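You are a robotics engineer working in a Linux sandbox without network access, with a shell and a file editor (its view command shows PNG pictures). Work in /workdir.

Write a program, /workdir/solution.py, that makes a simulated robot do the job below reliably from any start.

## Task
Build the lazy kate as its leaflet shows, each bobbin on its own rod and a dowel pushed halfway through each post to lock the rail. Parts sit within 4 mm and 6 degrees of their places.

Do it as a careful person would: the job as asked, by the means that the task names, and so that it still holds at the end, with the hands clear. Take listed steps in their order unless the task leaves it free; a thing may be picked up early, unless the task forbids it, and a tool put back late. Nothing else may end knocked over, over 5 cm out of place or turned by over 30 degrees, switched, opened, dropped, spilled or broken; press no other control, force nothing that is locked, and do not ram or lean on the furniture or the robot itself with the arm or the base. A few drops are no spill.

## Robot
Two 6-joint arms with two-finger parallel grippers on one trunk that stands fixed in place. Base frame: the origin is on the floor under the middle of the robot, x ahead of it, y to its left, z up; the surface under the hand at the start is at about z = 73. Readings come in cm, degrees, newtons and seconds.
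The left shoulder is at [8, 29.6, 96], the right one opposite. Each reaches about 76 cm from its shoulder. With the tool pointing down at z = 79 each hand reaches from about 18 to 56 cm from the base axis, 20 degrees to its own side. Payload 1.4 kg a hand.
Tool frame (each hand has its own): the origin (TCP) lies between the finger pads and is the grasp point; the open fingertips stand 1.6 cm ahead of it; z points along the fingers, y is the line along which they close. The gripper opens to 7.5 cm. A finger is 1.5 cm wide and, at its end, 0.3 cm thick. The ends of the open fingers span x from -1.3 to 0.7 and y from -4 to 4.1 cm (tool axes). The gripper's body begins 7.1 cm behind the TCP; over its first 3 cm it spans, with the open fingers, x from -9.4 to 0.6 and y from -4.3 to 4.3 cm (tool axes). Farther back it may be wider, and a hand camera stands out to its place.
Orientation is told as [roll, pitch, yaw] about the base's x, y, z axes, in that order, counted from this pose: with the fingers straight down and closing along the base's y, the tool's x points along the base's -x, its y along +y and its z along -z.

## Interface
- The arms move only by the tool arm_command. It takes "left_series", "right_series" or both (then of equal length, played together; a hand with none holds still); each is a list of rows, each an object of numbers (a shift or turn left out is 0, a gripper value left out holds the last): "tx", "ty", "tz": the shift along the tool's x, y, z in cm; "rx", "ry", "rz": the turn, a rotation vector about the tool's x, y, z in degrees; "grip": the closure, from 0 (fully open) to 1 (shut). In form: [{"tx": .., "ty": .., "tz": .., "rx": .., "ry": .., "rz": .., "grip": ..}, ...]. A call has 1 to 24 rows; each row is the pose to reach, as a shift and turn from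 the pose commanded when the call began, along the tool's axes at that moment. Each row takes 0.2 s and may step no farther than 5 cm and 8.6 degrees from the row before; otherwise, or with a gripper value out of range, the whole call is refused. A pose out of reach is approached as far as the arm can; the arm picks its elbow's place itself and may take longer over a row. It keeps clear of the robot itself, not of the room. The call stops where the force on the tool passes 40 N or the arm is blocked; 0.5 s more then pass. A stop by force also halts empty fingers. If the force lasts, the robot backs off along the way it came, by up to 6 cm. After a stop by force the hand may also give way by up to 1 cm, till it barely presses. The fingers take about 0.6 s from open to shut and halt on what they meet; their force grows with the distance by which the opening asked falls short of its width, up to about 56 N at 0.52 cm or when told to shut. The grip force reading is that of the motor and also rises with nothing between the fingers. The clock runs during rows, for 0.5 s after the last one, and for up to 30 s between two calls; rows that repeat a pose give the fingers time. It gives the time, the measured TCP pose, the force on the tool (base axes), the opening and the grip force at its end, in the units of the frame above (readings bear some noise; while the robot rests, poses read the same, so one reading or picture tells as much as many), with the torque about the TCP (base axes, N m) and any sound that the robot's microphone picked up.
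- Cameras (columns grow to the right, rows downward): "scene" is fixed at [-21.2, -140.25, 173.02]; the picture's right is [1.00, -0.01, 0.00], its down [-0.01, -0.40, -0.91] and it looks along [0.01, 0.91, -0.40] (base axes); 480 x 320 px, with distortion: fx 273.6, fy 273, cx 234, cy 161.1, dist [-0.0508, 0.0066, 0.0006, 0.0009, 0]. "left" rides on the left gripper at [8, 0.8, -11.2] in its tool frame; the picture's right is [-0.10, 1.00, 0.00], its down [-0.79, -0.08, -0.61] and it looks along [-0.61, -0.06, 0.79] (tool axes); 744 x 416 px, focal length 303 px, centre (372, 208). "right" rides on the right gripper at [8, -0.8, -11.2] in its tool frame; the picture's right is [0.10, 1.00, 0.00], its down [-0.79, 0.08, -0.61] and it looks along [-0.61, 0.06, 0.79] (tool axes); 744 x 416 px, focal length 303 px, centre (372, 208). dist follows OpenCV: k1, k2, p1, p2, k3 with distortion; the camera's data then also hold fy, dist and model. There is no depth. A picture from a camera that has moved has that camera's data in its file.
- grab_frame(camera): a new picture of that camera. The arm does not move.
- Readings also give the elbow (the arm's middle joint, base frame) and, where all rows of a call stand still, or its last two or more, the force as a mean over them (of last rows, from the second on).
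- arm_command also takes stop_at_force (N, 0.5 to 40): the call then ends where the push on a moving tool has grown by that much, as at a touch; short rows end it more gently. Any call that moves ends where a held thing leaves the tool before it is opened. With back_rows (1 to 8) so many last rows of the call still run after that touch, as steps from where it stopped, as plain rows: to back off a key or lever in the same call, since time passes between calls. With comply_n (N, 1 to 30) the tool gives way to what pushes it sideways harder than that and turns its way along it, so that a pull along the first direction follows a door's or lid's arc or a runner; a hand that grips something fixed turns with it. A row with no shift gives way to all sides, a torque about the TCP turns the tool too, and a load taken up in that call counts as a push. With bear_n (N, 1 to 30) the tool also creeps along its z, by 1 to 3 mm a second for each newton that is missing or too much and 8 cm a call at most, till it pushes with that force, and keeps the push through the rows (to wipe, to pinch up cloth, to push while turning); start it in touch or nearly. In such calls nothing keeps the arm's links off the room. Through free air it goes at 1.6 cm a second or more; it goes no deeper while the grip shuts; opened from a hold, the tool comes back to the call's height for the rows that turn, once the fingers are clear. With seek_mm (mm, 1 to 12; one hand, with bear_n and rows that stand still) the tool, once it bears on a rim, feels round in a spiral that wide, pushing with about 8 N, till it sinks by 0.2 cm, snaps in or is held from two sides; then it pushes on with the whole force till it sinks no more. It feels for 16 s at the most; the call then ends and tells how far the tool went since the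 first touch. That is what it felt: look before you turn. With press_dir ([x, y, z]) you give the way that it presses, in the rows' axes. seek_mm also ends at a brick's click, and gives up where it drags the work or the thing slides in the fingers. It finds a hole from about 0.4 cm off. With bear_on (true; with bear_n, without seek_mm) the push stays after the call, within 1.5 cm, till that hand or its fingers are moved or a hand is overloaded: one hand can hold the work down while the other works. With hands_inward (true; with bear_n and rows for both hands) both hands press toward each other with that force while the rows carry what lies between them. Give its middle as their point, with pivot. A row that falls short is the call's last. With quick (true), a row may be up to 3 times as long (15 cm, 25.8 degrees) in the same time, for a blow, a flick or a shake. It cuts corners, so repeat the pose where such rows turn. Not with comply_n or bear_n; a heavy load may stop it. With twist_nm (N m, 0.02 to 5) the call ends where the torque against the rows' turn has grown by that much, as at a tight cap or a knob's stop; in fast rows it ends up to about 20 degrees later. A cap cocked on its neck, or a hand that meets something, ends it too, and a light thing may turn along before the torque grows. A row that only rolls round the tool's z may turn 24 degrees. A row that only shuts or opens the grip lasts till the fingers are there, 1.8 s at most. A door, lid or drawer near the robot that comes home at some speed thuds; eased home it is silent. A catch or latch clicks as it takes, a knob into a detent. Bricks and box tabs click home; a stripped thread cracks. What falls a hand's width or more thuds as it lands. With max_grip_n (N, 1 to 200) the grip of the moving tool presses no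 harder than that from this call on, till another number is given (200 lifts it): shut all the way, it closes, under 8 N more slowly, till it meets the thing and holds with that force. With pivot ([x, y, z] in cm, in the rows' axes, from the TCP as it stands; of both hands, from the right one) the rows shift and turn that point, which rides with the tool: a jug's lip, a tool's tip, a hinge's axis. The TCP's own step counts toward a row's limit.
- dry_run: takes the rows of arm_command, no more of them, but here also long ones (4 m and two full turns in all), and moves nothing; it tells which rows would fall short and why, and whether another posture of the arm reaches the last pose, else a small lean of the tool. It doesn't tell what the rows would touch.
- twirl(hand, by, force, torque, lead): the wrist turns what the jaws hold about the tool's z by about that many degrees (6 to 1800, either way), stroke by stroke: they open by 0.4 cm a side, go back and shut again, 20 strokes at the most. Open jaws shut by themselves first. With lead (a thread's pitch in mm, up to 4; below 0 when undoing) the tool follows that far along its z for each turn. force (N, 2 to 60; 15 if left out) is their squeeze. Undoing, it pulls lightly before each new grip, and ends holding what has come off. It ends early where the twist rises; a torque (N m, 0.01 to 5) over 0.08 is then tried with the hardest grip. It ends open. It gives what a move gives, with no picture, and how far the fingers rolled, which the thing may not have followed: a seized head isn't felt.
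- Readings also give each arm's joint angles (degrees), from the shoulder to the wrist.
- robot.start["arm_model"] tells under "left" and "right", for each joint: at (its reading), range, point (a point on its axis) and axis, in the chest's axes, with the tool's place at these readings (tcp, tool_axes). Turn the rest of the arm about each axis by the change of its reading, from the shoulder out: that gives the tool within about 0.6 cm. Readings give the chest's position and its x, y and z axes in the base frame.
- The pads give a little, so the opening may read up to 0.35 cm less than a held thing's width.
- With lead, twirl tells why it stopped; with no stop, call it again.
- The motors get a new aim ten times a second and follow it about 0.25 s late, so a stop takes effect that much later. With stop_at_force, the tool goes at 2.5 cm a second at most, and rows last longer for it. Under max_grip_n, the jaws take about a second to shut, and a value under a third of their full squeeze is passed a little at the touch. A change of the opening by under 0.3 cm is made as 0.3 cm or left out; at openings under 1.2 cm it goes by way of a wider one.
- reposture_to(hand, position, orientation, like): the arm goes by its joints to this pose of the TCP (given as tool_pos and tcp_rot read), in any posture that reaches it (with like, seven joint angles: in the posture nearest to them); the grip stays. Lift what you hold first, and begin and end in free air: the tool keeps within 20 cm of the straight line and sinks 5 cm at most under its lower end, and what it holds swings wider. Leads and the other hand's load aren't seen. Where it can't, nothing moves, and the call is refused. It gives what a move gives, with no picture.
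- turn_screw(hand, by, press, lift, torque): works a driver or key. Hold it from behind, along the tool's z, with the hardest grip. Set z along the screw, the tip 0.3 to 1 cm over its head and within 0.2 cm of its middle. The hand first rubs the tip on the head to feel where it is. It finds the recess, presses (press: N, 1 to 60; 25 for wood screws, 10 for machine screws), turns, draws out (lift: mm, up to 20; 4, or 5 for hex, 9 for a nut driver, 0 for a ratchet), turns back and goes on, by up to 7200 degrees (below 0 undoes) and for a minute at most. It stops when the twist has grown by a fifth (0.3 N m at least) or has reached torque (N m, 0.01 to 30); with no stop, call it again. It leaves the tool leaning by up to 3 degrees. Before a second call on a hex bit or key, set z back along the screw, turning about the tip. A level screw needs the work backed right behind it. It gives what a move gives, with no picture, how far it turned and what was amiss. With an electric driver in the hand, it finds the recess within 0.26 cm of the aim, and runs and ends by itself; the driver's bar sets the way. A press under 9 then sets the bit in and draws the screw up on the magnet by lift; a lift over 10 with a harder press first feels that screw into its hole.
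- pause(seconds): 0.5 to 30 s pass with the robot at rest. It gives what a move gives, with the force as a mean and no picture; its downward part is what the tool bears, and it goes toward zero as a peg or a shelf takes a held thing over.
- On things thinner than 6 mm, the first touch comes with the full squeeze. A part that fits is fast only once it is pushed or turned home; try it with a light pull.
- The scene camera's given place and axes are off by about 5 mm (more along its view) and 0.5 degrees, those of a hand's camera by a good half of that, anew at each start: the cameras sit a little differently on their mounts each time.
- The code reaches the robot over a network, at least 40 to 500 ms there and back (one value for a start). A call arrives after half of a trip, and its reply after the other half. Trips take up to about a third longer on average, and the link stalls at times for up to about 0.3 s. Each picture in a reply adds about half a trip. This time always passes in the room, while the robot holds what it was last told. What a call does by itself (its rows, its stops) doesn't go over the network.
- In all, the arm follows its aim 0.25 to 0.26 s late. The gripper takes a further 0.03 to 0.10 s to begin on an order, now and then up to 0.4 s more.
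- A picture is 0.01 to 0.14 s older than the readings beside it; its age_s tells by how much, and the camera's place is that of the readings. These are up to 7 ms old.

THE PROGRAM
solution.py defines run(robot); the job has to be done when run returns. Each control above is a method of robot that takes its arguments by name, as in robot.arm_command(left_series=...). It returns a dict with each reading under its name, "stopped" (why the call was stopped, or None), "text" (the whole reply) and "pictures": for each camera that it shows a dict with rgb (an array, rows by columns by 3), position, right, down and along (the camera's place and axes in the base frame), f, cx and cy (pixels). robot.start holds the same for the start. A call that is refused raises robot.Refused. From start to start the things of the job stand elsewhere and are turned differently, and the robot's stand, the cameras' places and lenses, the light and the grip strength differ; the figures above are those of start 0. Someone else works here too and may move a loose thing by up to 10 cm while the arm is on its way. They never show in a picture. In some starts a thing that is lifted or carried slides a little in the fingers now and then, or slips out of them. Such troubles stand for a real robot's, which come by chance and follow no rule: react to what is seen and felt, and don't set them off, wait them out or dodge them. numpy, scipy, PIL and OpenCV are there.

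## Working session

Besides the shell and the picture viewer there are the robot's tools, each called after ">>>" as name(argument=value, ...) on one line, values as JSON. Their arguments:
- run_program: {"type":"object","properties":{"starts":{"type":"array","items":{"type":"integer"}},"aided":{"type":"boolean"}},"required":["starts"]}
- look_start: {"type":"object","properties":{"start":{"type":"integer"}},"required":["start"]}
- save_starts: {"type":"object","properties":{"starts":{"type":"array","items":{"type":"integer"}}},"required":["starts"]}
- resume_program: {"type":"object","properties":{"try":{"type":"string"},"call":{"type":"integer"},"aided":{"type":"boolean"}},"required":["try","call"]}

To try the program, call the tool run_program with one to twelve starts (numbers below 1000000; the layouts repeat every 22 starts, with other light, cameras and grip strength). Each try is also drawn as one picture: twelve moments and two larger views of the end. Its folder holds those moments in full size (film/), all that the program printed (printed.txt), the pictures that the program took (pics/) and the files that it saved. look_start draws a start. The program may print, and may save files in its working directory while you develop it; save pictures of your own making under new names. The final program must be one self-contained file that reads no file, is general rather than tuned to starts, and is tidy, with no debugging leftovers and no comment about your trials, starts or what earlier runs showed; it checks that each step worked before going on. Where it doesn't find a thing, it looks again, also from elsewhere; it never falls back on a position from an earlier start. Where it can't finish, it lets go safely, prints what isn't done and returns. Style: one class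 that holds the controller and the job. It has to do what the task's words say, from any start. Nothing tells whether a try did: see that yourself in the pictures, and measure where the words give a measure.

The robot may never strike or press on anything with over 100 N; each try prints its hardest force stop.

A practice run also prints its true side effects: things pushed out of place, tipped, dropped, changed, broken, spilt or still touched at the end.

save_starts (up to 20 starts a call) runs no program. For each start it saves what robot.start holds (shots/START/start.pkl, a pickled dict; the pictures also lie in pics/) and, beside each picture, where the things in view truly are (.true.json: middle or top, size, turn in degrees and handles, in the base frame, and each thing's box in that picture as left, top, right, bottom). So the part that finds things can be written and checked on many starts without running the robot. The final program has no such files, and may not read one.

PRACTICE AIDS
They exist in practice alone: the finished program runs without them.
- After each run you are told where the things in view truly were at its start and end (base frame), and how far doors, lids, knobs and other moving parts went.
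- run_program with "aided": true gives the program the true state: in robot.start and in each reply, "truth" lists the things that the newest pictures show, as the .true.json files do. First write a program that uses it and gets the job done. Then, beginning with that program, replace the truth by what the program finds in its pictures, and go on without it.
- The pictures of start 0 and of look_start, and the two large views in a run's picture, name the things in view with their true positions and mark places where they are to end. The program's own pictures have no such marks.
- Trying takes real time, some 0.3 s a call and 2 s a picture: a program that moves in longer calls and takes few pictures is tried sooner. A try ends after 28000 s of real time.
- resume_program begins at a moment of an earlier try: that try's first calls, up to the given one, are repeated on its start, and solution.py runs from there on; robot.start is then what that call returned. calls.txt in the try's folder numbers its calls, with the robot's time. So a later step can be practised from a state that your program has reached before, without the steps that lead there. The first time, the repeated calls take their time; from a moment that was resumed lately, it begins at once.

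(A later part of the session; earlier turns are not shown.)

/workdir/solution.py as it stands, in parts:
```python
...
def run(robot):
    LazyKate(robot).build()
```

>>> run_program(starts=[173,174,175,176,177,178,179,180,181,182,183,184])

```text
start 173: the program ran to its end; ended at 1087 s after 685 calls; force stops 0; side effects: none; picture: runs/043_start173/film.png
truly, at the start (base frame, cm): leather brake washer middle [36.5, 36.0, 74.9], turned -90.0 degrees; red plying bobbin middle [47.0, -27.9, 78.9], turned -3.0 degrees; leather brake washer middle [36.5, 28.5, 74.9], turned -90.0 degrees; yellow plying bobbin middle [58.8, -6.5, 78.9], turned -45.0 degrees; steel bobbin rod middle [56.5, 22.0, 81.4], turned -90.0 degrees; leather brake washer middle [36.5, 21.0, 74.9], turned -90.0 degrees; blue plying bobbin middle [65.4, -36.6, 78.9], turned -36.0 degrees; end post middle [46.5, 33.0, 82.3], turned -90.0 degrees; locking dowel middle [34.0, -26.0, 75.4], turned -90.0 degrees; end post middle [46.5, 24.0, 82.3], turned -90.0 degrees; locking dowel middle [34.0, -32.0, 75.4], turned -90.0 degrees; top rail middle [32.5, -2.0, 75.3], turned -90.0 degrees; wooden yarn guide middle [56.5, -39.0, 78.3], turned -90.0 degrees; black tension peg middle [44.8, -38.4, 76.2], turned 88.0 degrees; lazy kate base middle [46.5, -2.0, 75.1], turned -90.0 degrees; blue work board middle [55.5, -2.0, 74.9], turned -90.0 degrees
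truly, at the end (base frame, cm): steel bobbin rod middle [47.8, 5.0, 81.9], turned -91.0 degrees; red plying bobbin middle [47.8, 5.0, 81.8], turned 88.0 degrees; steel bobbin rod middle [47.7, -2.0, 81.9], turned -122.0 degrees; yellow plying bobbin middle [47.8, -2.0, 81.8], turned -108.0 degrees; steel bobbin rod middle [47.7, -9.0, 81.9], turned -123.0 degrees; blue plying bobbin middle [47.8, -9.1, 81.8], turned 39.0 degrees; end post middle [47.8, 10.8, 82.7], turned -90.0 degrees; locking dowel middle [47.8, -14.7, 89.1], turned -90.0 degrees; end post middle [47.8, -14.8, 82.7], turned -90.0 degrees; locking dowel middle [47.9, 10.8, 89.1], turned -90.0 degrees; top rail middle [47.8, -2.0, 88.1], turned -90.0 degrees; wooden yarn guide middle [42.8, -5.5, 78.9], turned -90.0 degrees; black tension peg middle [43.0, 8.0, 77.0], turned 124.0 degrees
The lazy kate is built.

start 174: the program ran to its end; ended at 1106 s after 685 calls; force stops 0; side effects: none; picture: runs/043_start174/film.png
truly, at the start (base frame, cm): steel bobbin rod middle [56.5, 45.0, 81.4], turned -90.0 degrees; leather brake washer middle [36.5, 46.0, 74.9], turned -90.0 degrees; red plying bobbin middle [35.3, -11.2, 78.9], turned -93.0 degrees; steel bobbin rod middle [56.5, 38.5, 81.4], turned -90.0 degrees; leather brake washer middle [36.5, 38.5, 74.9], turned -90.0 degrees; yellow plying bobbin middle [64.1, -25.8, 78.9], turned 23.0 degrees; steel bobbin rod middle [56.5, 32.0, 81.4], turned -90.0 degrees; leather brake washer middle [36.5, 31.0, 74.9], turned -90.0 degrees; blue plying bobbin middle [46.8, -14.6, 78.9], turned -68.0 degrees; end post middle [46.5, 43.0, 82.3], turned -90.0 degrees; locking dowel middle [34.0, -16.0, 75.4], turned -90.0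 degrees; end post middle [46.5, 34.0, 82.3], turned -90.0 degrees; locking dowel middle [34.0, -22.0, 75.4], turned -90.0 degrees; top rail middle [36.9, 8.5, 74.5], turned 93.0 degrees; wooden yarn guide middle [56.5, -29.0, 78.3], turned -90.0 degrees; black tension peg middle [53.3, -21.2, 76.2], turned -97.0 degrees
truly, at the end (base frame, cm): steel bobbin rod middle [47.8, 15.0, 81.9], turned -105.0 degrees; red plying bobbin middle [47.9, 15.0, 81.8], turned -96.0 degrees; steel bobbin rod middle [47.8, 8.0, 81.9], turned -135.0 degrees; yellow plying bobbin middle [47.8, 8.0, 81.8], turned 19.0 degrees; steel bobbin rod middle [47.7, 1.0, 81.9], turned -122.0 degrees; blue plying bobbin middle [47.8, 1.0, 81.8], turned -92.0 degrees; end post middle [47.8, 20.8, 82.7], turned -90.0 degrees; locking dowel middle [47.8, -4.8, 89.1], turned -90.0 degrees; end post middle [47.8, -4.8, 82.7], turned -90.0 degrees; locking dowel middle [47.8, 20.7, 89.1], turned -90.0 degrees; top rail middle [47.8, 8.0, 88.1], turned 90.0 degrees; wooden yarn guide middle [42.8, 4.5, 78.9], turned -90.0 degrees; black tension peg middle [43.0, 18.0, 77.0], turned -89.0 degrees; lazy kate base middle [46.5, 8.0, 75.1], turned -90.0 degrees
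The lazy kate is built.

start 175: the program ran to its end; ended at 982 s after 646 calls; force stops 0; side effects: none; picture: runs/043_start175/film.png
truly, at the start (base frame, cm): steel bobbin rod middle [56.5, 40.0, 81.4], turned -90.0 degrees; leather brake washer middle [36.5, 41.0, 74.9], turned -90.0 degrees; red plying bobbin middle [42.0, -35.7, 78.9], turned 115.0 degrees; steel bobbin rod middle [56.5, 33.5, 81.4], turned -90.0 degrees; leather brake washer middle [36.5, 33.5, 74.9], turned -90.0 degrees; yellow plying bobbin middle [63.0, -30.3, 78.9], turned -27.0 degrees; steel bobbin rod middle [56.5, 27.0, 81.4], turned -90.0 degrees; leather brake washer middle [36.5, 26.0, 74.9], turned -90.0 degrees; blue plying bobbin middle [48.4, -19.2, 78.9], turned -46.0 degrees; end post middle [46.5, 38.0, 82.3], turned -90.0 degrees; locking dowel middle [34.0, -21.0, 75.4], turned -90.0 degrees; end post middle [46.5, 29.0, 82.3], turned -90.0 degrees; locking dowel middle [34.0, -27.0, 75.4], turned -90.0 degrees; top rail middle [32.5, -1.7, 75.1], turned -76.0 degrees; wooden yarn guide middle [56.5, -34.0, 78.3], turned -90.0 degrees; black tension peg middle [28.1, -28.0, 76.2], turned -71.0 degrees
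truly, at the end (base frame, cm): steel bobbin rod middle [47.8, 10.0, 81.9], turned -103.0 degrees; red plying bobbin middle [47.8, 10.0, 81.8], turned 178.0 degrees; steel bobbin rod middle [47.7, 3.0, 81.9], turned -121.0 degrees; yellow plying bobbin middle [47.8, 3.0, 81.8], turned -27.0 degrees; steel bobbin rod middle [47.7, -4.0, 81.9], turned -132.0 degrees; blue plying bobbin middle [47.8, -4.0, 81.8], turned 2.0 degrees; end post middle [47.8, 15.8, 82.7], turned -90.0 degrees; locking dowel middle [47.8, -9.9, 89.1], turned -90.0 degrees; end post middle [47.7, -9.8, 82.7], turned -91.0 degrees; locking dowel middle [47.8, 15.7, 89.1], turned -90.0 degrees; top rail middle [47.8, 3.0, 88.1], turned -90.0 degrees; wooden yarn guide middle [42.8, -0.5, 78.9], turned -90.0 degrees; black tension peg middle [43.1, 13.0, 77.0], turned 5.0 degrees
The lazy kate is built.

start 176: the program ran to its end; ended at 1008 s after 639 calls; force stops 0; side effects: none; picture: runs/043_start176/film.png
truly, at the start (base frame, cm): steel bobbin rod middle [56.5, 45.0, 81.4], turned -90.0 degrees; leather brake washer middle [36.5, 46.0, 74.9], turned -90.0 degrees; red plying bobbin middle [66.3, -20.8, 78.9], turned -77.0 degrees; steel bobbin rod middle [56.5, 38.5, 81.4], turned -90.0 degrees; leather brake washer middle [36.5, 38.5, 74.9], turned -90.0 degrees; yellow plying bobbin middle [59.4, -11.7, 78.9], turned 57.0 degrees; steel bobbin rod middle [56.5, 32.0, 81.4], turned -90.0 degrees; leather brake washer middle [36.5, 31.0, 74.9], turned -90.0 degrees; blue plying bobbin middle [50.0, -17.8, 78.9], turned 162.0 degrees; end post middle [46.5, 43.0, 82.3], turned -90.0 degrees; locking dowel middle [34.0, -16.0, 75.4], turned -90.0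 degrees; end post middle [46.5, 34.0, 82.3], turned -90.0 degrees; locking dowel middle [34.0, -22.0, 75.4], turned -90.0 degrees; top rail middle [32.5, 8.0, 75.3], turned -90.0 degrees; wooden yarn guide middle [56.5, -29.0, 78.3], turned -90.0 degrees; black tension peg middle [44.3, -31.5, 76.2], turned 7.0 degrees
truly, at the end (base frame, cm): steel bobbin rod middle [47.8, 14.9, 81.9], turned -103.0 degrees; red plying bobbin middle [47.8, 14.9, 81.8], turned -16.0 degrees; steel bobbin rod middle [47.8, 8.0, 81.9], turned -134.0 degrees; yellow plying bobbin middle [47.8, 8.0, 81.8], turned 89.0 degrees; steel bobbin rod middle [47.7, 1.0, 81.9], turned -122.0 degrees; blue plying bobbin middle [47.7, 1.0, 81.8], turned -135.0 degrees; end post middle [47.8, 20.8, 82.7], turned -90.0 degrees; locking dowel middle [48.0, -4.9, 89.1], turned -90.0 degrees; end post middle [47.8, -4.9, 82.7], turned -90.0 degrees; locking dowel middle [47.8, 20.7, 89.1], turned -90.0 degrees; top rail middle [47.7, 8.0, 88.1], turned -90.0 degrees; wooden yarn guide middle [42.9, 4.5, 78.9], turned -89.0 degrees; black tension peg middle [43.0, 17.9, 77.0], turned 11.0 degrees; lazy kate base middle [46.6, 8.0, 75.1], turned -90.0 degrees
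The lazy kate is built.

start 177: the program ran to its end; ended at 1391 s after 717 calls; force stops 0; side effects: none; picture: runs/043_start177/film.png
truly, at the start (base frame, cm): steel bobbin rod middle [56.5, 40.0, 81.4], turned -90.0 degrees; leather brake washer middle [36.5, 41.0, 74.9], turned -90.0 degrees; red plying bobbin middle [29.1, -38.8, 78.9], turned 120.0 degrees; steel bobbin rod middle [56.5, 33.5, 81.4], turned -90.0 degrees; leather brake washer middle [36.5, 33.5, 74.9], turned -90.0 degrees; yellow plying bobbin middle [64.8, -25.1, 78.9], turned 23.0 degrees; steel bobbin rod middle [56.5, 27.0, 81.4], turned -90.0 degrees; leather brake washer middle [36.5, 26.0, 74.9], turned -90.0 degrees; blue plying bobbin middle [58.6, -8.7, 78.9], turned -38.0 degrees; end post middle [46.5, 38.0, 82.3], turned -90.0 degrees; locking dowel middle [34.0, -21.0, 75.4], turned -90.0 degrees; end post middle [46.5, 29.0, 82.3], turned -90.0 degrees; locking dowel middle [34.0, -27.0, 75.4], turned -90.0 degrees; top rail middle [35.2, 6.0, 74.9], turned -101.0 degrees; wooden yarn guide middle [56.5, -34.0, 78.3], turned -90.0 degrees; black tension peg middle [60.1, -37.8, 76.2], turned -129.0 degrees
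truly, at the end (base frame, cm): steel bobbin rod middle [47.8, 10.0, 81.9], turned -84.0 degrees; red plying bobbin middle [47.8, 9.9, 81.8], turned 122.0 degrees; steel bobbin rod middle [47.8, 3.0, 81.9], turned -124.0 degrees; yellow plying bobbin middle [47.8, 3.0, 81.8], turned 47.0 degrees; steel bobbin rod middle [47.8, -4.0, 81.9], turned -136.0 degrees; blue plying bobbin middle [47.8, -4.0, 81.8], turned 15.0 degrees; end post middle [47.8, 15.8, 82.7], turned -90.0 degrees; locking dowel middle [47.7, -9.9, 89.1], turned -90.0 degrees; end post middle [47.8, -9.8, 82.7], turned -90.0 degrees; locking dowel middle [47.8, 15.8, 89.1], turned -90.0 degrees; top rail middle [47.8, 3.0, 88.1], turned -90.0 degrees; wooden yarn guide middle [42.9, -0.5, 78.9], turned -90.0 degrees; black tension peg middle [43.0, 13.0, 77.0], turned -156.0 degrees; lazy kate base middle [46.6, 3.0, 75.1], turned -90.0 degrees
The lazy kate is built.

start 178: the program ran to its end; ended at 1144 s after 698 calls; force stops 0; side effects: none; picture: runs/043_start178/film.png
truly, at the start (base frame, cm): steel bobbin rod middle [51.5, 35.0, 81.4], turned -90.0 degrees; leather brake washer middle [31.5, 36.0, 74.9], turned -90.0 degrees; red plying bobbin middle [44.7, -40.2, 78.9], turned -109.0 degrees; leather brake washer middle [31.5, 28.5, 74.9], turned -90.0 degrees; yellow plying bobbin middle [34.4, -53.9, 75.7], turned 171.0 degrees; steel bobbin rod middle [51.5, 22.0, 81.4], turned -90.0 degrees; leather brake washer middle [31.5, 21.0, 74.9], turned -90.0 degrees; blue plying bobbin middle [53.3, -11.5, 78.9], turned -48.0 degrees; end post middle [41.5, 33.0, 82.3], turned -90.0 degrees; locking dowel middle [29.0, -26.0, 75.4], turned -90.0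 degrees; end post middle [41.5, 24.0, 82.3], turned -90.0 degrees; locking dowel middle [29.0, -32.0, 75.4], turned -90.0 degrees; top rail middle [27.3, 2.7, 75.1], turned 105.0 degrees; wooden yarn guide middle [51.5, -39.0, 78.3], turned -90.0 degrees; black tension peg middle [57.1, -18.6, 76.2], turned 177.0 degrees; lazy kate base middle [41.5, -2.0, 75.1], turned -90.0 degrees
truly, at the end (base frame, cm): steel bobbin rod middle [42.8, 4.9, 81.9], turned -76.0 degrees; red plying bobbin middle [42.8, 4.9, 81.8], turned -33.0 degrees; steel bobbin rod middle [42.8, -2.0, 81.9], turned -124.0 degrees; yellow plying bobbin middle [42.8, -2.0, 81.8], turned -148.0 degrees; steel bobbin rod middle [42.8, -9.0, 81.9], turned -125.0 degrees; blue plying bobbin middle [42.9, -9.0, 81.8], turned -19.0 degrees; end post middle [42.8, 10.7, 82.7], turned -91.0 degrees; locking dowel middle [42.8, -14.9, 89.1], turned -90.0 degrees; end post middle [42.8, -14.9, 82.7], turned -90.0 degrees; locking dowel middle [42.8, 10.7, 89.1], turned -90.0 degrees; top rail middle [42.8, -2.1, 88.1], turned 90.0 degrees; wooden yarn guide middle [37.9, -5.5, 78.9], turned -90.0 degrees; black tension peg middle [38.1, 8.0, 77.0], turned 165.0 degrees; lazy kate base middle [41.6, -2.0, 75.1], turned -90.0 degrees
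The lazy kate is built.

start 179: the program ran to its end; ended at 1304 s after 692 calls; force stops 1, the hardest at 48 N; side effects: none; picture: runs/043_start179/film.png
truly, at the start (base frame, cm): steel bobbin rod middle [56.5, 45.0, 81.4], turned -90.0 degrees; leather brake washer middle [36.5, 46.0, 74.9], turned -90.0 degrees; red plying bobbin middle [46.7, -21.0, 78.9], turned 179.0 degrees; steel bobbin rod middle [56.5, 38.5, 81.4], turned -90.0 degrees; leather brake washer middle [36.5, 38.5, 74.9], turned -90.0 degrees; yellow plying bobbin middle [65.3, -22.0, 78.9], turned 66.0 degrees; steel bobbin rod middle [56.5, 32.0, 81.4], turned -90.0 degrees; leather brake washer middle [36.5, 31.0, 74.9], turned -90.0 degrees; blue plying bobbin middle [55.5, -19.1, 78.9], turned 27.0 degrees; end post middle [46.5, 43.0, 82.3], turned -90.0 degrees; locking dowel middle [34.0, -16.0, 75.4], turned -90.0 degrees; end post middle [46.5, 34.0, 82.3], turned -90.0 degrees; locking dowel middle [34.0, -22.0, 75.4], turned -90.0 degrees; top rail middle [32.5, 8.0, 75.3], turned -90.0 degrees; wooden yarn guide middle [56.5, -29.0, 78.3], turned -90.0 degrees; black tension peg middle [28.5, -30.0, 76.2], turned 24.0 degrees
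truly, at the end (base frame, cm): steel bobbin rod middle [47.7, 15.0, 81.9], turned -103.0 degrees; red plying bobbin middle [47.8, 15.0, 81.8], turned -139.0 degrees; steel bobbin rod middle [47.8, 8.0, 81.9], turned -134.0 degrees; yellow plying bobbin middle [47.8, 8.0, 81.8], turned 68.0 degrees; steel bobbin rod middle [47.8, 1.0, 81.9], turned -123.0 degrees; blue plying bobbin middle [47.9, 1.0, 81.8], turned 81.0 degrees; end post middle [47.7, 20.8, 82.7], turned -90.0 degrees; locking dowel middle [48.0, -4.9, 89.1], turned -90.0 degrees; end post middle [47.8, -4.9, 82.7], turned -90.0 degrees; locking dowel middle [47.9, 20.7, 89.1], turned -90.0 degrees; top rail middle [47.7, 8.0, 88.1], turned -90.0 degrees; wooden yarn guide middle [42.9, 4.4, 78.9], turned -90.0 degrees; black tension peg middle [43.0, 17.9, 77.0], turned 79.0 degrees; lazy kate base middle [46.5, 8.0, 75.1], turned -90.0 degrees
The lazy kate is built.

start 180: the program ran to its end; ended at 1290 s after 775 calls; force stops 0; side effects: none; picture: runs/043_start180/film.png
truly, at the start (base frame, cm): steel bobbin rod middle [51.5, 45.0, 81.4], turned -90.0 degrees; leather brake washer middle [31.5, 46.0, 74.9], turned -90.0 degrees; red plying bobbin middle [60.0, -24.0, 78.9], turned 136.0 degrees; steel bobbin rod middle [51.5, 38.5, 81.4], turned -90.0 degrees; leather brake washer middle [31.5, 38.5, 74.9], turned -90.0 degrees; yellow plying bobbin middle [41.1, -32.2, 78.9], turned 87.0 degrees; steel bobbin rod middle [51.5, 32.0, 81.4], turned -90.0 degrees; leather brake washer middle [31.5, 31.0, 74.9], turned -90.0 degrees; blue plying bobbin middle [49.3, -16.2, 78.9], turned 136.0 degrees; end post middle [41.5, 43.0, 82.3], turned -90.0 degrees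; locking dowel middle [29.0, -16.0, 75.4], turned -90.0 degrees; end post middle [41.5, 34.0, 82.3], turned -90.0 degrees; locking dowel middle [29.0, -22.0, 75.4], turned -90.0 degrees; top rail middle [23.2, 8.7, 74.5], turned 93.0 degrees; wooden yarn guide middle [51.5, -29.0, 78.3], turned -90.0 degrees; black tension peg middle [59.1, -33.8, 76.2], turned -47.0 degrees
truly, at the end (base frame, cm): steel bobbin rod middle [42.8, 15.0, 81.9], turned -88.0 degrees; red plying bobbin middle [42.8, 15.0, 81.8], turned -155.0 degrees; steel bobbin rod middle [42.8, 8.0, 81.9], turned -138.0 degrees; yellow plying bobbin middle [42.8, 7.9, 81.8], turned 148.0 degrees; steel bobbin rod middle [42.8, 0.9, 81.9], turned -139.0 degrees; blue plying bobbin middle [42.8, 1.0, 81.8], turned -154.0 degrees; end post middle [42.8, 20.8, 82.7], turned -90.0 degrees; locking dowel middle [42.8, -4.9, 89.1], turned -90.0 degrees; end post middle [42.8, -4.8, 82.7], turned -90.0 degrees; locking dowel middle [42.7, 20.7, 89.1], turned -90.0 degrees; top rail middle [42.7, 8.0, 88.1], turned 90.0 degrees; wooden yarn guide middle [37.9, 4.5, 78.9], turned -90.0 degrees; black tension peg middle [38.1, 18.0, 77.0], turned -28.0 degrees; lazy kate base middle [41.6, 8.0, 75.1], turned -90.0 degrees; blue work board middle [50.5, 8.0, 74.9], turned -90.0 degrees
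The lazy kate is built.

start 181: the program ran to its end; ended at 1216 s after 713 calls; force stops 0; side effects: none; picture: runs/043_start181/film.png
truly, at the start (base frame, cm): steel bobbin rod middle [56.5, 35.0, 81.4], turned -90.0 degrees; leather brake washer middle [36.5, 36.0, 74.9], turned -90.0 degrees; red plying bobbin middle [48.6, -53.1, 75.7], turned 174.0 degrees; steel bobbin rod middle [56.5, 28.5, 81.4], turned -90.0 degrees; leather brake washer middle [36.5, 28.5, 74.9], turned -90.0 degrees; yellow plying bobbin middle [62.6, -40.5, 78.9], turned 1.0 degrees; steel bobbin rod middle [56.5, 22.0, 81.4], turned -90.0 degrees; leather brake washer middle [36.5, 21.0, 74.9], turned -90.0 degrees; blue plying bobbin middle [59.0, -12.7, 78.9], turned -14.0 degrees; end post middle [46.5, 33.0, 82.3], turned -90.0 degrees; locking dowel middle [34.0, -26.0, 75.4], turned -90.0 degrees; end post middle [46.5, 24.0, 82.3], turned -90.0 degrees; locking dowel middle [34.0, -32.0, 75.4], turned -90.0 degrees; top rail middle [29.9, -6.4, 74.9], turned -100.0 degrees; wooden yarn guide middle [56.5, -39.0, 78.3], turned -90.0 degrees; black tension peg middle [66.1, -32.3, 76.2], turned -3.0 degrees
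truly, at the end (base frame, cm): steel bobbin rod middle [47.8, 4.9, 81.9], turned -76.0 degrees; red plying bobbin middle [47.8, 4.9, 81.8], turned 180.0 degrees; steel bobbin rod middle [47.7, -2.0, 81.9], turned -135.0 degrees; yellow plying bobbin middle [47.8, -2.1, 81.8], turned 72.0 degrees; steel bobbin rod middle [47.7, -9.0, 81.9], turned -123.0 degrees; blue plying bobbin middle [47.8, -9.0, 81.8], turned 20.0 degrees; end post middle [47.8, 10.8, 82.7], turned -90.0 degrees; locking dowel middle [47.7, -14.9, 89.1], turned -91.0 degrees; end post middle [47.7, -14.8, 82.7], turned -90.0 degrees; locking dowel middle [47.8, 10.8, 89.1], turned -90.0 degrees; top rail middle [47.7, -2.0, 88.1], turned -90.0 degrees; wooden yarn guide middle [42.8, -5.5, 78.9], turned -89.0 degrees; black tension peg middle [43.0, 8.0, 77.0], turned 11.0 degrees
The lazy kate is built.

start 182: the program ran to its end; ended at 1089 s after 702 calls; force stops 0; side effects: none; picture: runs/043_start182/film.png
truly, at the start (base frame, cm): leather brake washer middle [31.5, 36.0, 74.9], turned -90.0 degrees; red plying bobbin middle [37.7, -39.7, 78.9], turned -58.0 degrees; leather brake washer middle [31.5, 28.5, 74.9], turned -90.0 degrees; yellow plying bobbin middle [27.6, -43.0, 78.9], turned 131.0 degrees; steel bobbin rod middle [51.5, 22.0, 81.4], turned -90.0 degrees; leather brake washer middle [31.5, 21.0, 74.9], turned -90.0 degrees; blue plying bobbin middle [53.8, -19.9, 78.9], turned -46.0 degrees; end post middle [41.5, 33.0, 82.3], turned -90.0 degrees; locking dowel middle [29.0, -26.0, 75.4], turned -90.0 degrees; end post middle [41.5, 24.0, 82.3], turned -90.0 degrees; locking dowel middle [29.0, -32.0, 75.4], turned -90.0 degrees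; top rail middle [27.5, -2.0, 75.3], turned -90.0 degrees; wooden yarn guide middle [51.5, -39.0, 78.3], turned -90.0 degrees; black tension peg middle [57.5, -33.2, 76.2], turned 5.0 degrees; drop spindle middle [-10.3, 77.4, 108.4], turned -90.0 degrees; bobbin of grey yarn middle [-6.9, 72.4, 77.9], turned 30.0 degrees
truly, at the end (base frame, cm): steel bobbin rod middle [42.8, 4.9, 81.9], turned -78.0 degrees; red plying bobbin middle [42.8, 4.9, 81.8], turned 17.0 degrees; steel bobbin rod middle [42.7, -2.0, 81.9], turned -136.0 degrees; yellow plying bobbin middle [42.8, -2.0, 81.8], turned -124.0 degrees; steel bobbin rod middle [42.7, -9.0, 81.9], turned -122.0 degrees; blue plying bobbin middle [42.8, -9.0, 81.8], turned 9.0 degrees; end post middle [42.7, 10.8, 82.7], turned -90.0 degrees; locking dowel middle [42.8, -14.9, 89.1], turned -90.0 degrees; end post middle [42.8, -14.8, 82.7], turned -91.0 degrees; locking dowel middle [42.8, 10.8, 89.1], turned -90.0 degrees; top rail middle [42.8, -2.0, 88.1], turned -90.0 degrees; wooden yarn guide middle [37.8, -5.5, 78.9], turned -90.0 degrees; black tension peg middle [38.0, 8.0, 77.0], turned 30.0 degrees; lazy kate base middle [41.5, -2.0, 75.1], turned -90.0 degrees
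The lazy kate is built.

start 183: the program ran to its end; ended at 1164 s after 680 calls; force stops 0; side effects: none; picture: runs/043_start183/film.png
truly, at the start (base frame, cm): steel bobbin rod middle [56.5, 40.0, 81.4], turned -90.0 degrees; leather brake washer middle [36.5, 41.0, 74.9], turned -90.0 degrees; red plying bobbin middle [50.3, -36.4, 78.9], turned 42.0 degrees; steel bobbin rod middle [56.5, 33.5, 81.4], turned -90.0 degrees; leather brake washer middle [36.5, 33.5, 74.9], turned -90.0 degrees; yellow plying bobbin middle [30.4, -36.0, 78.9], turned -107.0 degrees; steel bobbin rod middle [56.5, 27.0, 81.4], turned -90.0 degrees; leather brake washer middle [36.5, 26.0, 74.9], turned -90.0 degrees; blue plying bobbin middle [48.0, -22.8, 78.9], turned -113.0 degrees; end post middle [46.5, 38.0, 82.3], turned -90.0 degrees; locking dowel middle [34.0, -21.0, 75.4], turned -90.0 degrees; end post middle [46.5, 29.0, 82.3], turned -90.0 degrees; locking dowel middle [34.0, -27.0, 75.4], turned -90.0 degrees; top rail middle [32.5, 3.0, 75.3], turned -90.0 degrees; wooden yarn guide middle [56.5, -34.0, 78.3], turned -90.0 degrees; black tension peg middle [56.8, -29.5, 76.2], turned -155.0 degrees
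truly, at the end (base frame, cm): steel bobbin rod middle [47.8, 10.0, 81.9], turned -101.0 degrees; red plying bobbin middle [47.8, 10.0, 81.8], turned 115.0 degrees; steel bobbin rod middle [47.8, 3.0, 81.9], turned -122.0 degrees; leather brake washer middle [47.7, 3.0, 76.5], turned -119.0 degrees; yellow plying bobbin middle [47.8, 2.9, 81.8], turned -63.0 degrees; steel bobbin rod middle [47.8, -4.0, 81.9], turned -135.0 degrees; blue plying bobbin middle [47.8, -4.1, 81.8], turned -50.0 degrees; end post middle [47.8, 15.8, 82.7], turned -91.0 degrees; locking dowel middle [47.7, -9.9, 89.1], turned -90.0 degrees; end post middle [47.8, -9.8, 82.7], turned -91.0 degrees; locking dowel middle [47.8, 15.9, 89.1], turned -91.0 degrees; top rail middle [47.8, 3.0, 88.1], turned -90.0 degrees; wooden yarn guide middle [42.9, -0.5, 78.9], turned -90.0 degrees; black tension peg middle [43.1, 13.0, 77.0], turned -130.0 degrees; lazy kate base middle [46.6, 3.0, 75.1], turned -90.0 degrees
The lazy kate is built.

start 184: the program ran to its end; ended at 1120 s after 656 calls; force stops 0; side effects: none; picture: runs/043_start184/film.png
truly, at the start (base frame, cm): steel bobbin rod middle [56.5, 30.0, 81.4], turned -90.0 degrees; leather brake washer middle [36.5, 31.0, 74.9], turned -90.0 degrees; red plying bobbin middle [55.2, -58.8, 75.7], turned 5.0 degrees; steel bobbin rod middle [56.5, 23.5, 81.4], turned -90.0 degrees; leather brake washer middle [36.5, 23.5, 74.9], turned -90.0 degrees; yellow plying bobbin middle [60.1, -17.8, 78.9], turned 84.0 degrees; leather brake washer middle [36.5, 16.0, 74.9], turned -90.0 degrees; blue plying bobbin middle [46.6, -29.2, 78.9], turned -80.0 degrees; end post middle [46.5, 28.0, 82.3], turned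 -90.0 degrees; locking dowel middle [34.0, -31.0, 75.4], turned -90.0 degrees; end post middle [46.5, 19.0, 82.3], turned -90.0 degrees; locking dowel middle [34.0, -37.0, 75.4], turned -90.0 degrees; top rail middle [34.1, -11.7, 75.1], turned 77.0 degrees; wooden yarn guide middle [56.5, -44.0, 78.3], turned -90.0 degrees; black tension peg middle [57.5, -25.0, 76.2], turned -56.0 degrees; lazy kate base middle [46.5, -7.0, 75.1], turned -90.0 degrees
truly, at the end (base frame, cm): steel bobbin rod middle [47.8, -0.1, 81.9], turned -76.0 degrees; red plying bobbin middle [47.8, -0.1, 81.8], turned 13.0 degrees; steel bobbin rod middle [47.8, -7.0, 81.9], turned -135.0 degrees; yellow plying bobbin middle [47.7, -7.1, 81.8], turned 80.0 degrees; steel bobbin rod middle [47.7, -14.0, 81.9], turned -123.0 degrees; blue plying bobbin middle [47.7, -14.0, 81.8], turned -8.0 degrees; end post middle [47.8, 5.8, 82.7], turned -90.0 degrees; locking dowel middle [47.9, -19.8, 89.1], turned -90.0 degrees; end post middle [47.8, -19.8, 82.7], turned -90.0 degrees; locking dowel middle [47.7, 5.8, 89.1], turned -90.0 degrees; top rail middle [47.8, -7.0, 88.1], turned 90.0 degrees; wooden yarn guide middle [42.9, -10.5, 78.9], turned -90.0 degrees; black tension peg middle [43.1, 3.0, 77.0], turned -71.0 degrees; lazy kate base middle [46.6, -7.0, 75.1], turned -90.0 degrees
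The lazy kate is built.
```

```bash
cd /workdir; for d in runs/043_start*; do echo $d pauses=$(grep -c pause $d/calls.txt) $(cat $d/printed.txt | tr '\n' ' '); done; grep -n pause runs/043_start*/calls.txt | cut -c1-160; head -5 runs/043_start179/calls.txt; grep -v -E "arm_command *$|grab_frame *$" runs/043_start179/calls.txt | head -20; ls runs/043_start179 runs/043_start179/film; ls runs/043_start179/pics | head -4;  ls runs/043_start179/pics | wc -l
```

```text
runs/043_start173 pauses=0 The lazy kate is built.
runs/043_start174 pauses=0 The lazy kate is built.
runs/043_start175 pauses=0 The lazy kate is built.
runs/043_start176 pauses=0 The lazy kate is built.
runs/043_start177 pauses=0 The lazy kate is built.
runs/043_start178 pauses=0 The lazy kate is built.
runs/043_start179 pauses=0 The lazy kate is built.
runs/043_start180 pauses=0 The lazy kate is built.
runs/043_start181 pauses=0 The lazy kate is built.
runs/043_start182 pauses=0 The lazy kate is built.
runs/043_start183 pauses=0 The lazy kate is built.
runs/043_start184 pauses=0 The lazy kate is built.
1 2.1 s arm_command
2 4.7 s arm_command
3 6.1 s arm_command
4 6.4 s grab_frame
5 8.7 s arm_command
runs/043_start179:
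calls.txt
film
film.png
pics
printed.txt
solution.py

runs/043_start179/film:
00_0s.png
01_44s.png
02_96s.png
03_142s.png
04_205s.png
05_298s.png
06_464s.png
07_648s.png
08_803s.png
09_937s.png
10_1157s.png
11_1304s.png
000_left.json
000_left.png
000_right.json
000_right.png
744
```

View /workdir/runs/043_start179/film.png

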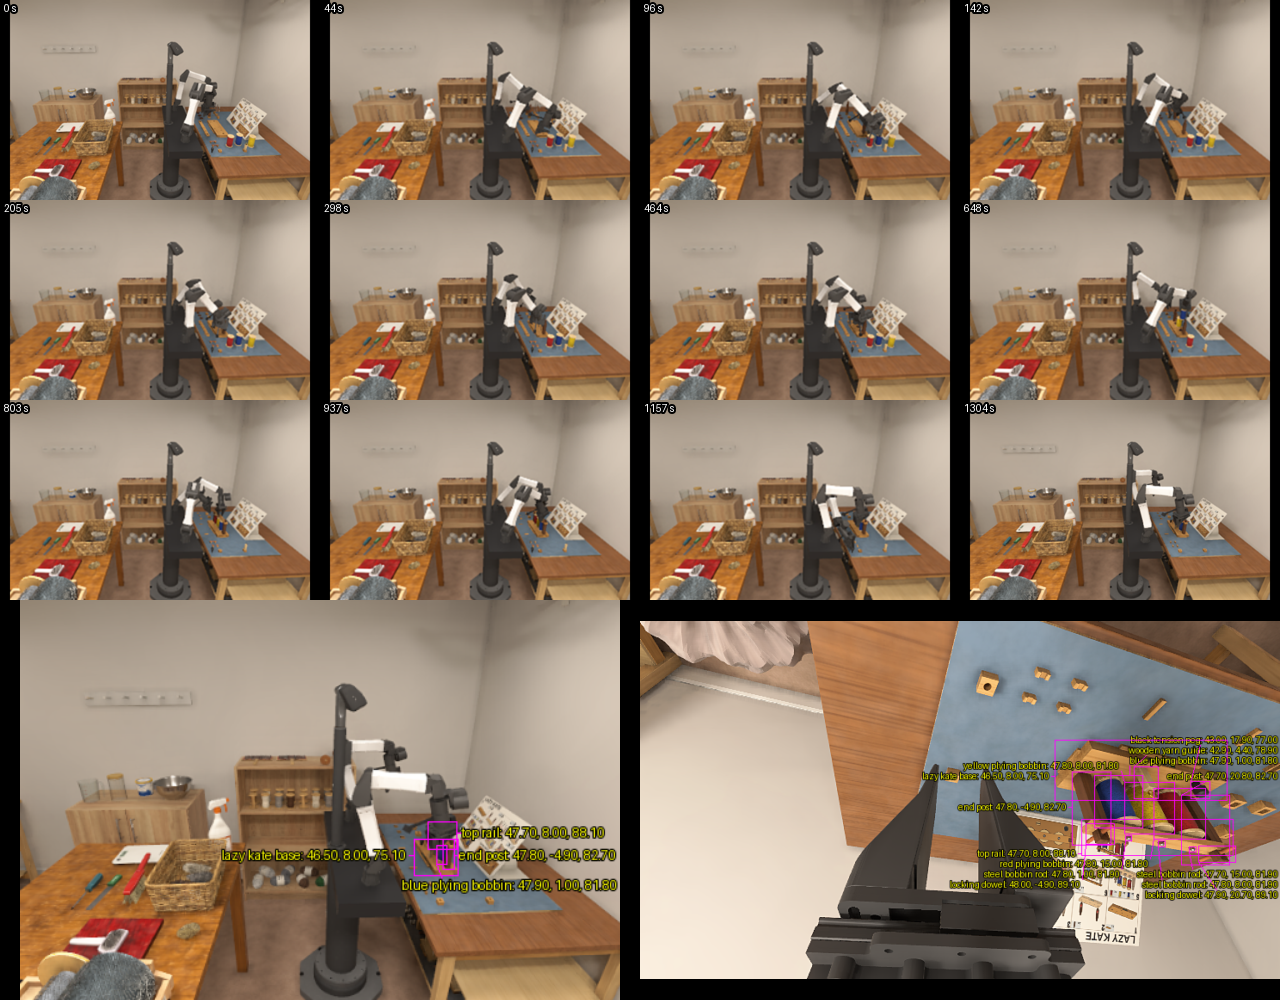

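```bash
cd /workdir; n=$(head -329 runs/042_start165/calls.txt | grep -c grab_frame); echo $n; sed -n 320,345p runs/042_start165/calls.txt | tr '\n' ';'; cat mp.py; python mp.py 042_start165 $((n-2)):$((n+7)); cmp solution.py final_042.py && cmp solution.py runs/043_start184/solution.py && echo unchanged
```

```text
169
320 537.8 s grab_frame;321 540.2 s arm_command;322 540.3 s grab_frame;323 542.9 s arm_command;324 545.0 s arm_command;325 547.1 s arm_command;326 547.3 s grab_frame;327 551.8 s arm_command;328 553.8 s arm_command;329 556.0 s pause;330 558.8 s arm_command;331 559.0 s grab_frame;332 562.8 s arm_command;333 562.9 s grab_frame;334 564.2 s grab_frame;335 564.5 s grab_frame;336 568.2 s arm_command;337 568.4 s grab_frame;338 574.1 s arm_command;339 575.4 s arm_command;340 575.5 s grab_frame;341 578.4 s arm_command;342 578.6 s grab_frame;343 581.1 s arm_command;344 583.1 s arm_command;345 585.0 s arm_command;# montage of a final-build run's pictures: mp.py RUN n1 n2 ... (or a:b[:step] over picture numbers)
import cv2,glob,os,sys,numpy as np
P=sorted(glob.glob(f'/workdir/runs/{sys.argv[1]}/pics/*.png'),key=lambda f:int(os.path.basename(f).split('_')[0]))
num=lambda f:int(os.path.basename(f).split('_')[0]); Q=[]
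for a in sys.argv[2:]:
    b=list(map(int,a.split(':')))
    Q+=[f for f in P if num(f)==b[0]] if len(b)==1 else [f for f in P if b[0]<=num(f)<b[1]][::b[2] if len(b)>2 else 1]
Q=Q[:12]; c=3 if len(Q)>4 else 2; s=0.72 if c==3 else 1.0; ims=[]
for f in Q:
    im=cv2.resize(cv2.imread(f),None,fx=s,fy=s,interpolation=cv2.INTER_AREA); cv2.putText(im,os.path.basename(f),(5,18),0,0.6,(0,255,0),2); ims.append(im)
ims+=[ims[0]*0]*(-len(ims)%c)
cv2.imwrite('/workdir/v/m.png',np.vstack([np.hstack(ims[i:i+c]) for i in range(0,len(ims),c)]))
unchanged
```

View /workdir/v/m.png

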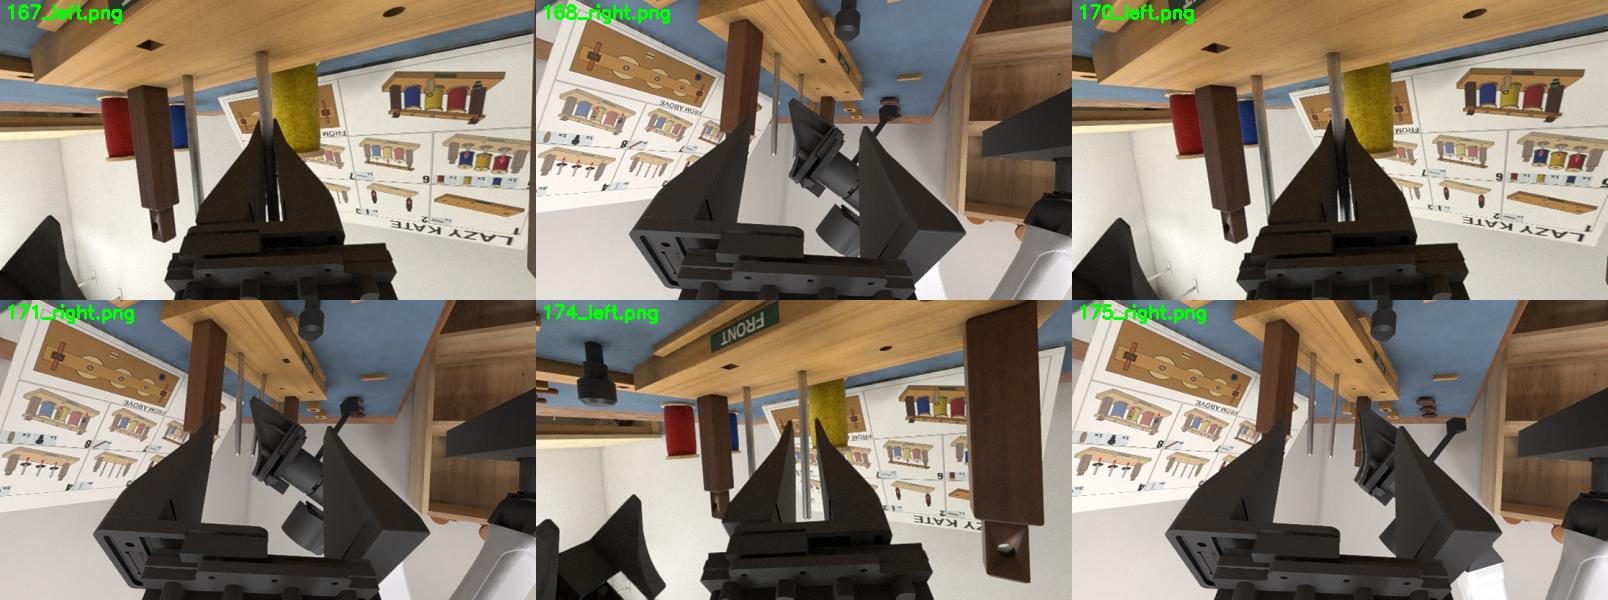

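```bash
cd /workdir; python mp.py 042_start165 320:343
```

```text
(no output)
```

View /workdir/v/m.png

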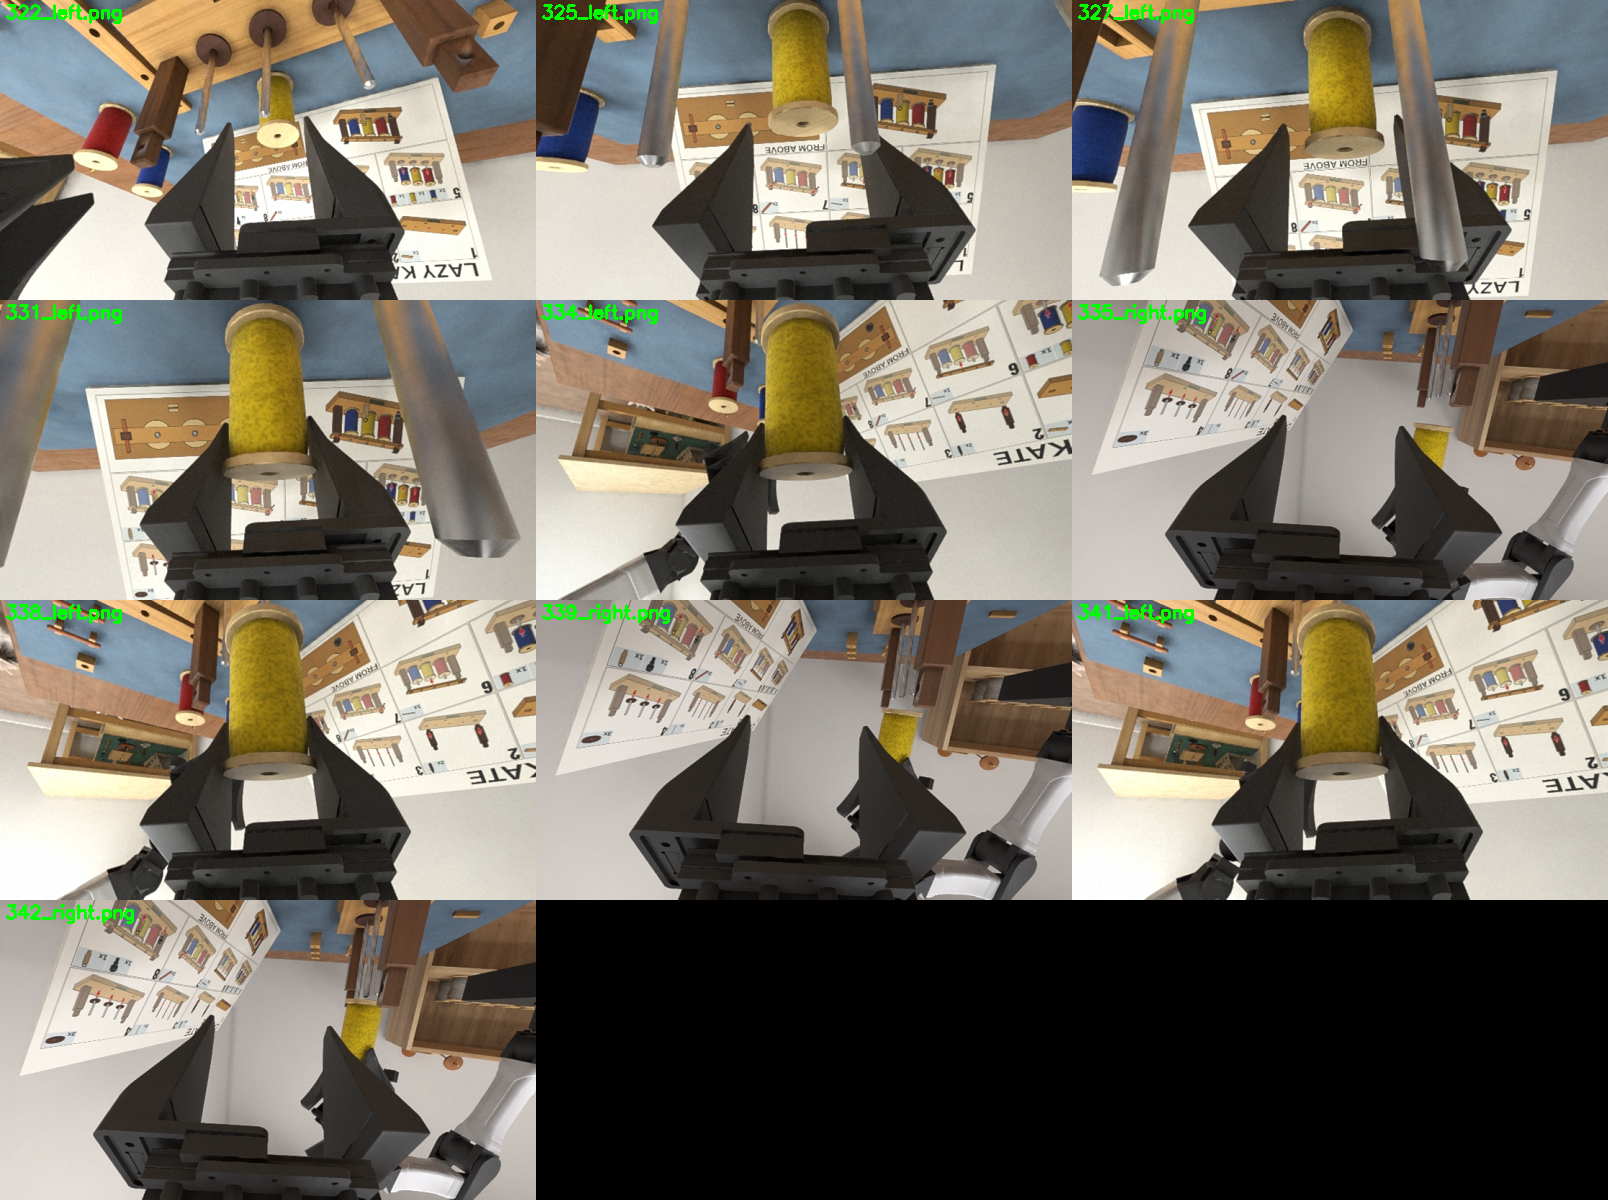

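```bash
cd /workdir; python - <<'EOF'
import glob,os,subprocess
d='runs/042_start165'
calls=[l.split() for l in open(d+'/calls.txt') if l.strip()]
g=[int(c[0]) for c in calls if c[-1]=='grab_frame']
P=sorted(int(os.path.basename(f).split('_')[0]) for f in glob.glob(d+'/pics/*.png') if not os.path.basename(f).startswith('000'))
print(len(g),len(P),g[:8],P[:8],g[-3:],P[-3:])
i=sum(n<329 for n in g); print(list(zip(g[i-3:i+9],P[i-3:i+9])))
subprocess.run(['python','mp.py','042_start165']+[str(n) for n in P[i-3:i+6]])
EOF
```

```text
365 365 [4, 6, 8, 10, 12, 14, 16, 18] [5, 7, 10, 13, 15, 18, 20, 23] [695, 697, 699] [750, 753, 755]
[(320, 361), (322, 363), (326, 367), (331, 373), (333, 375), (334, 376), (335, 377), (337, 379), (340, 382), (342, 384), (346, 389), (349, 392)]
```

View /workdir/v/m.png

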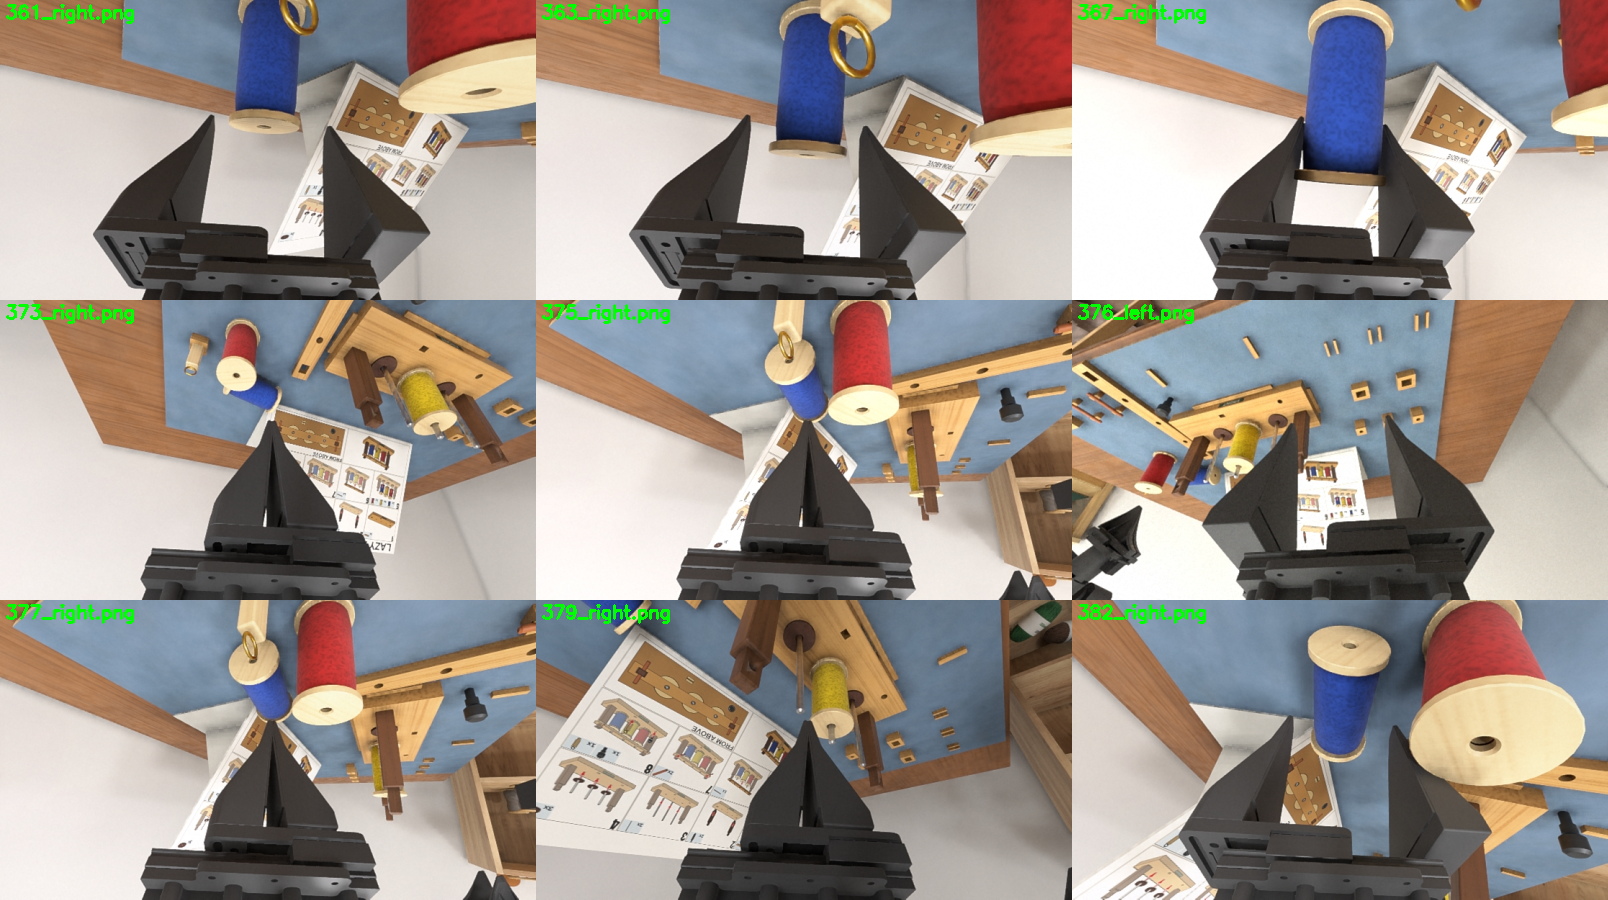

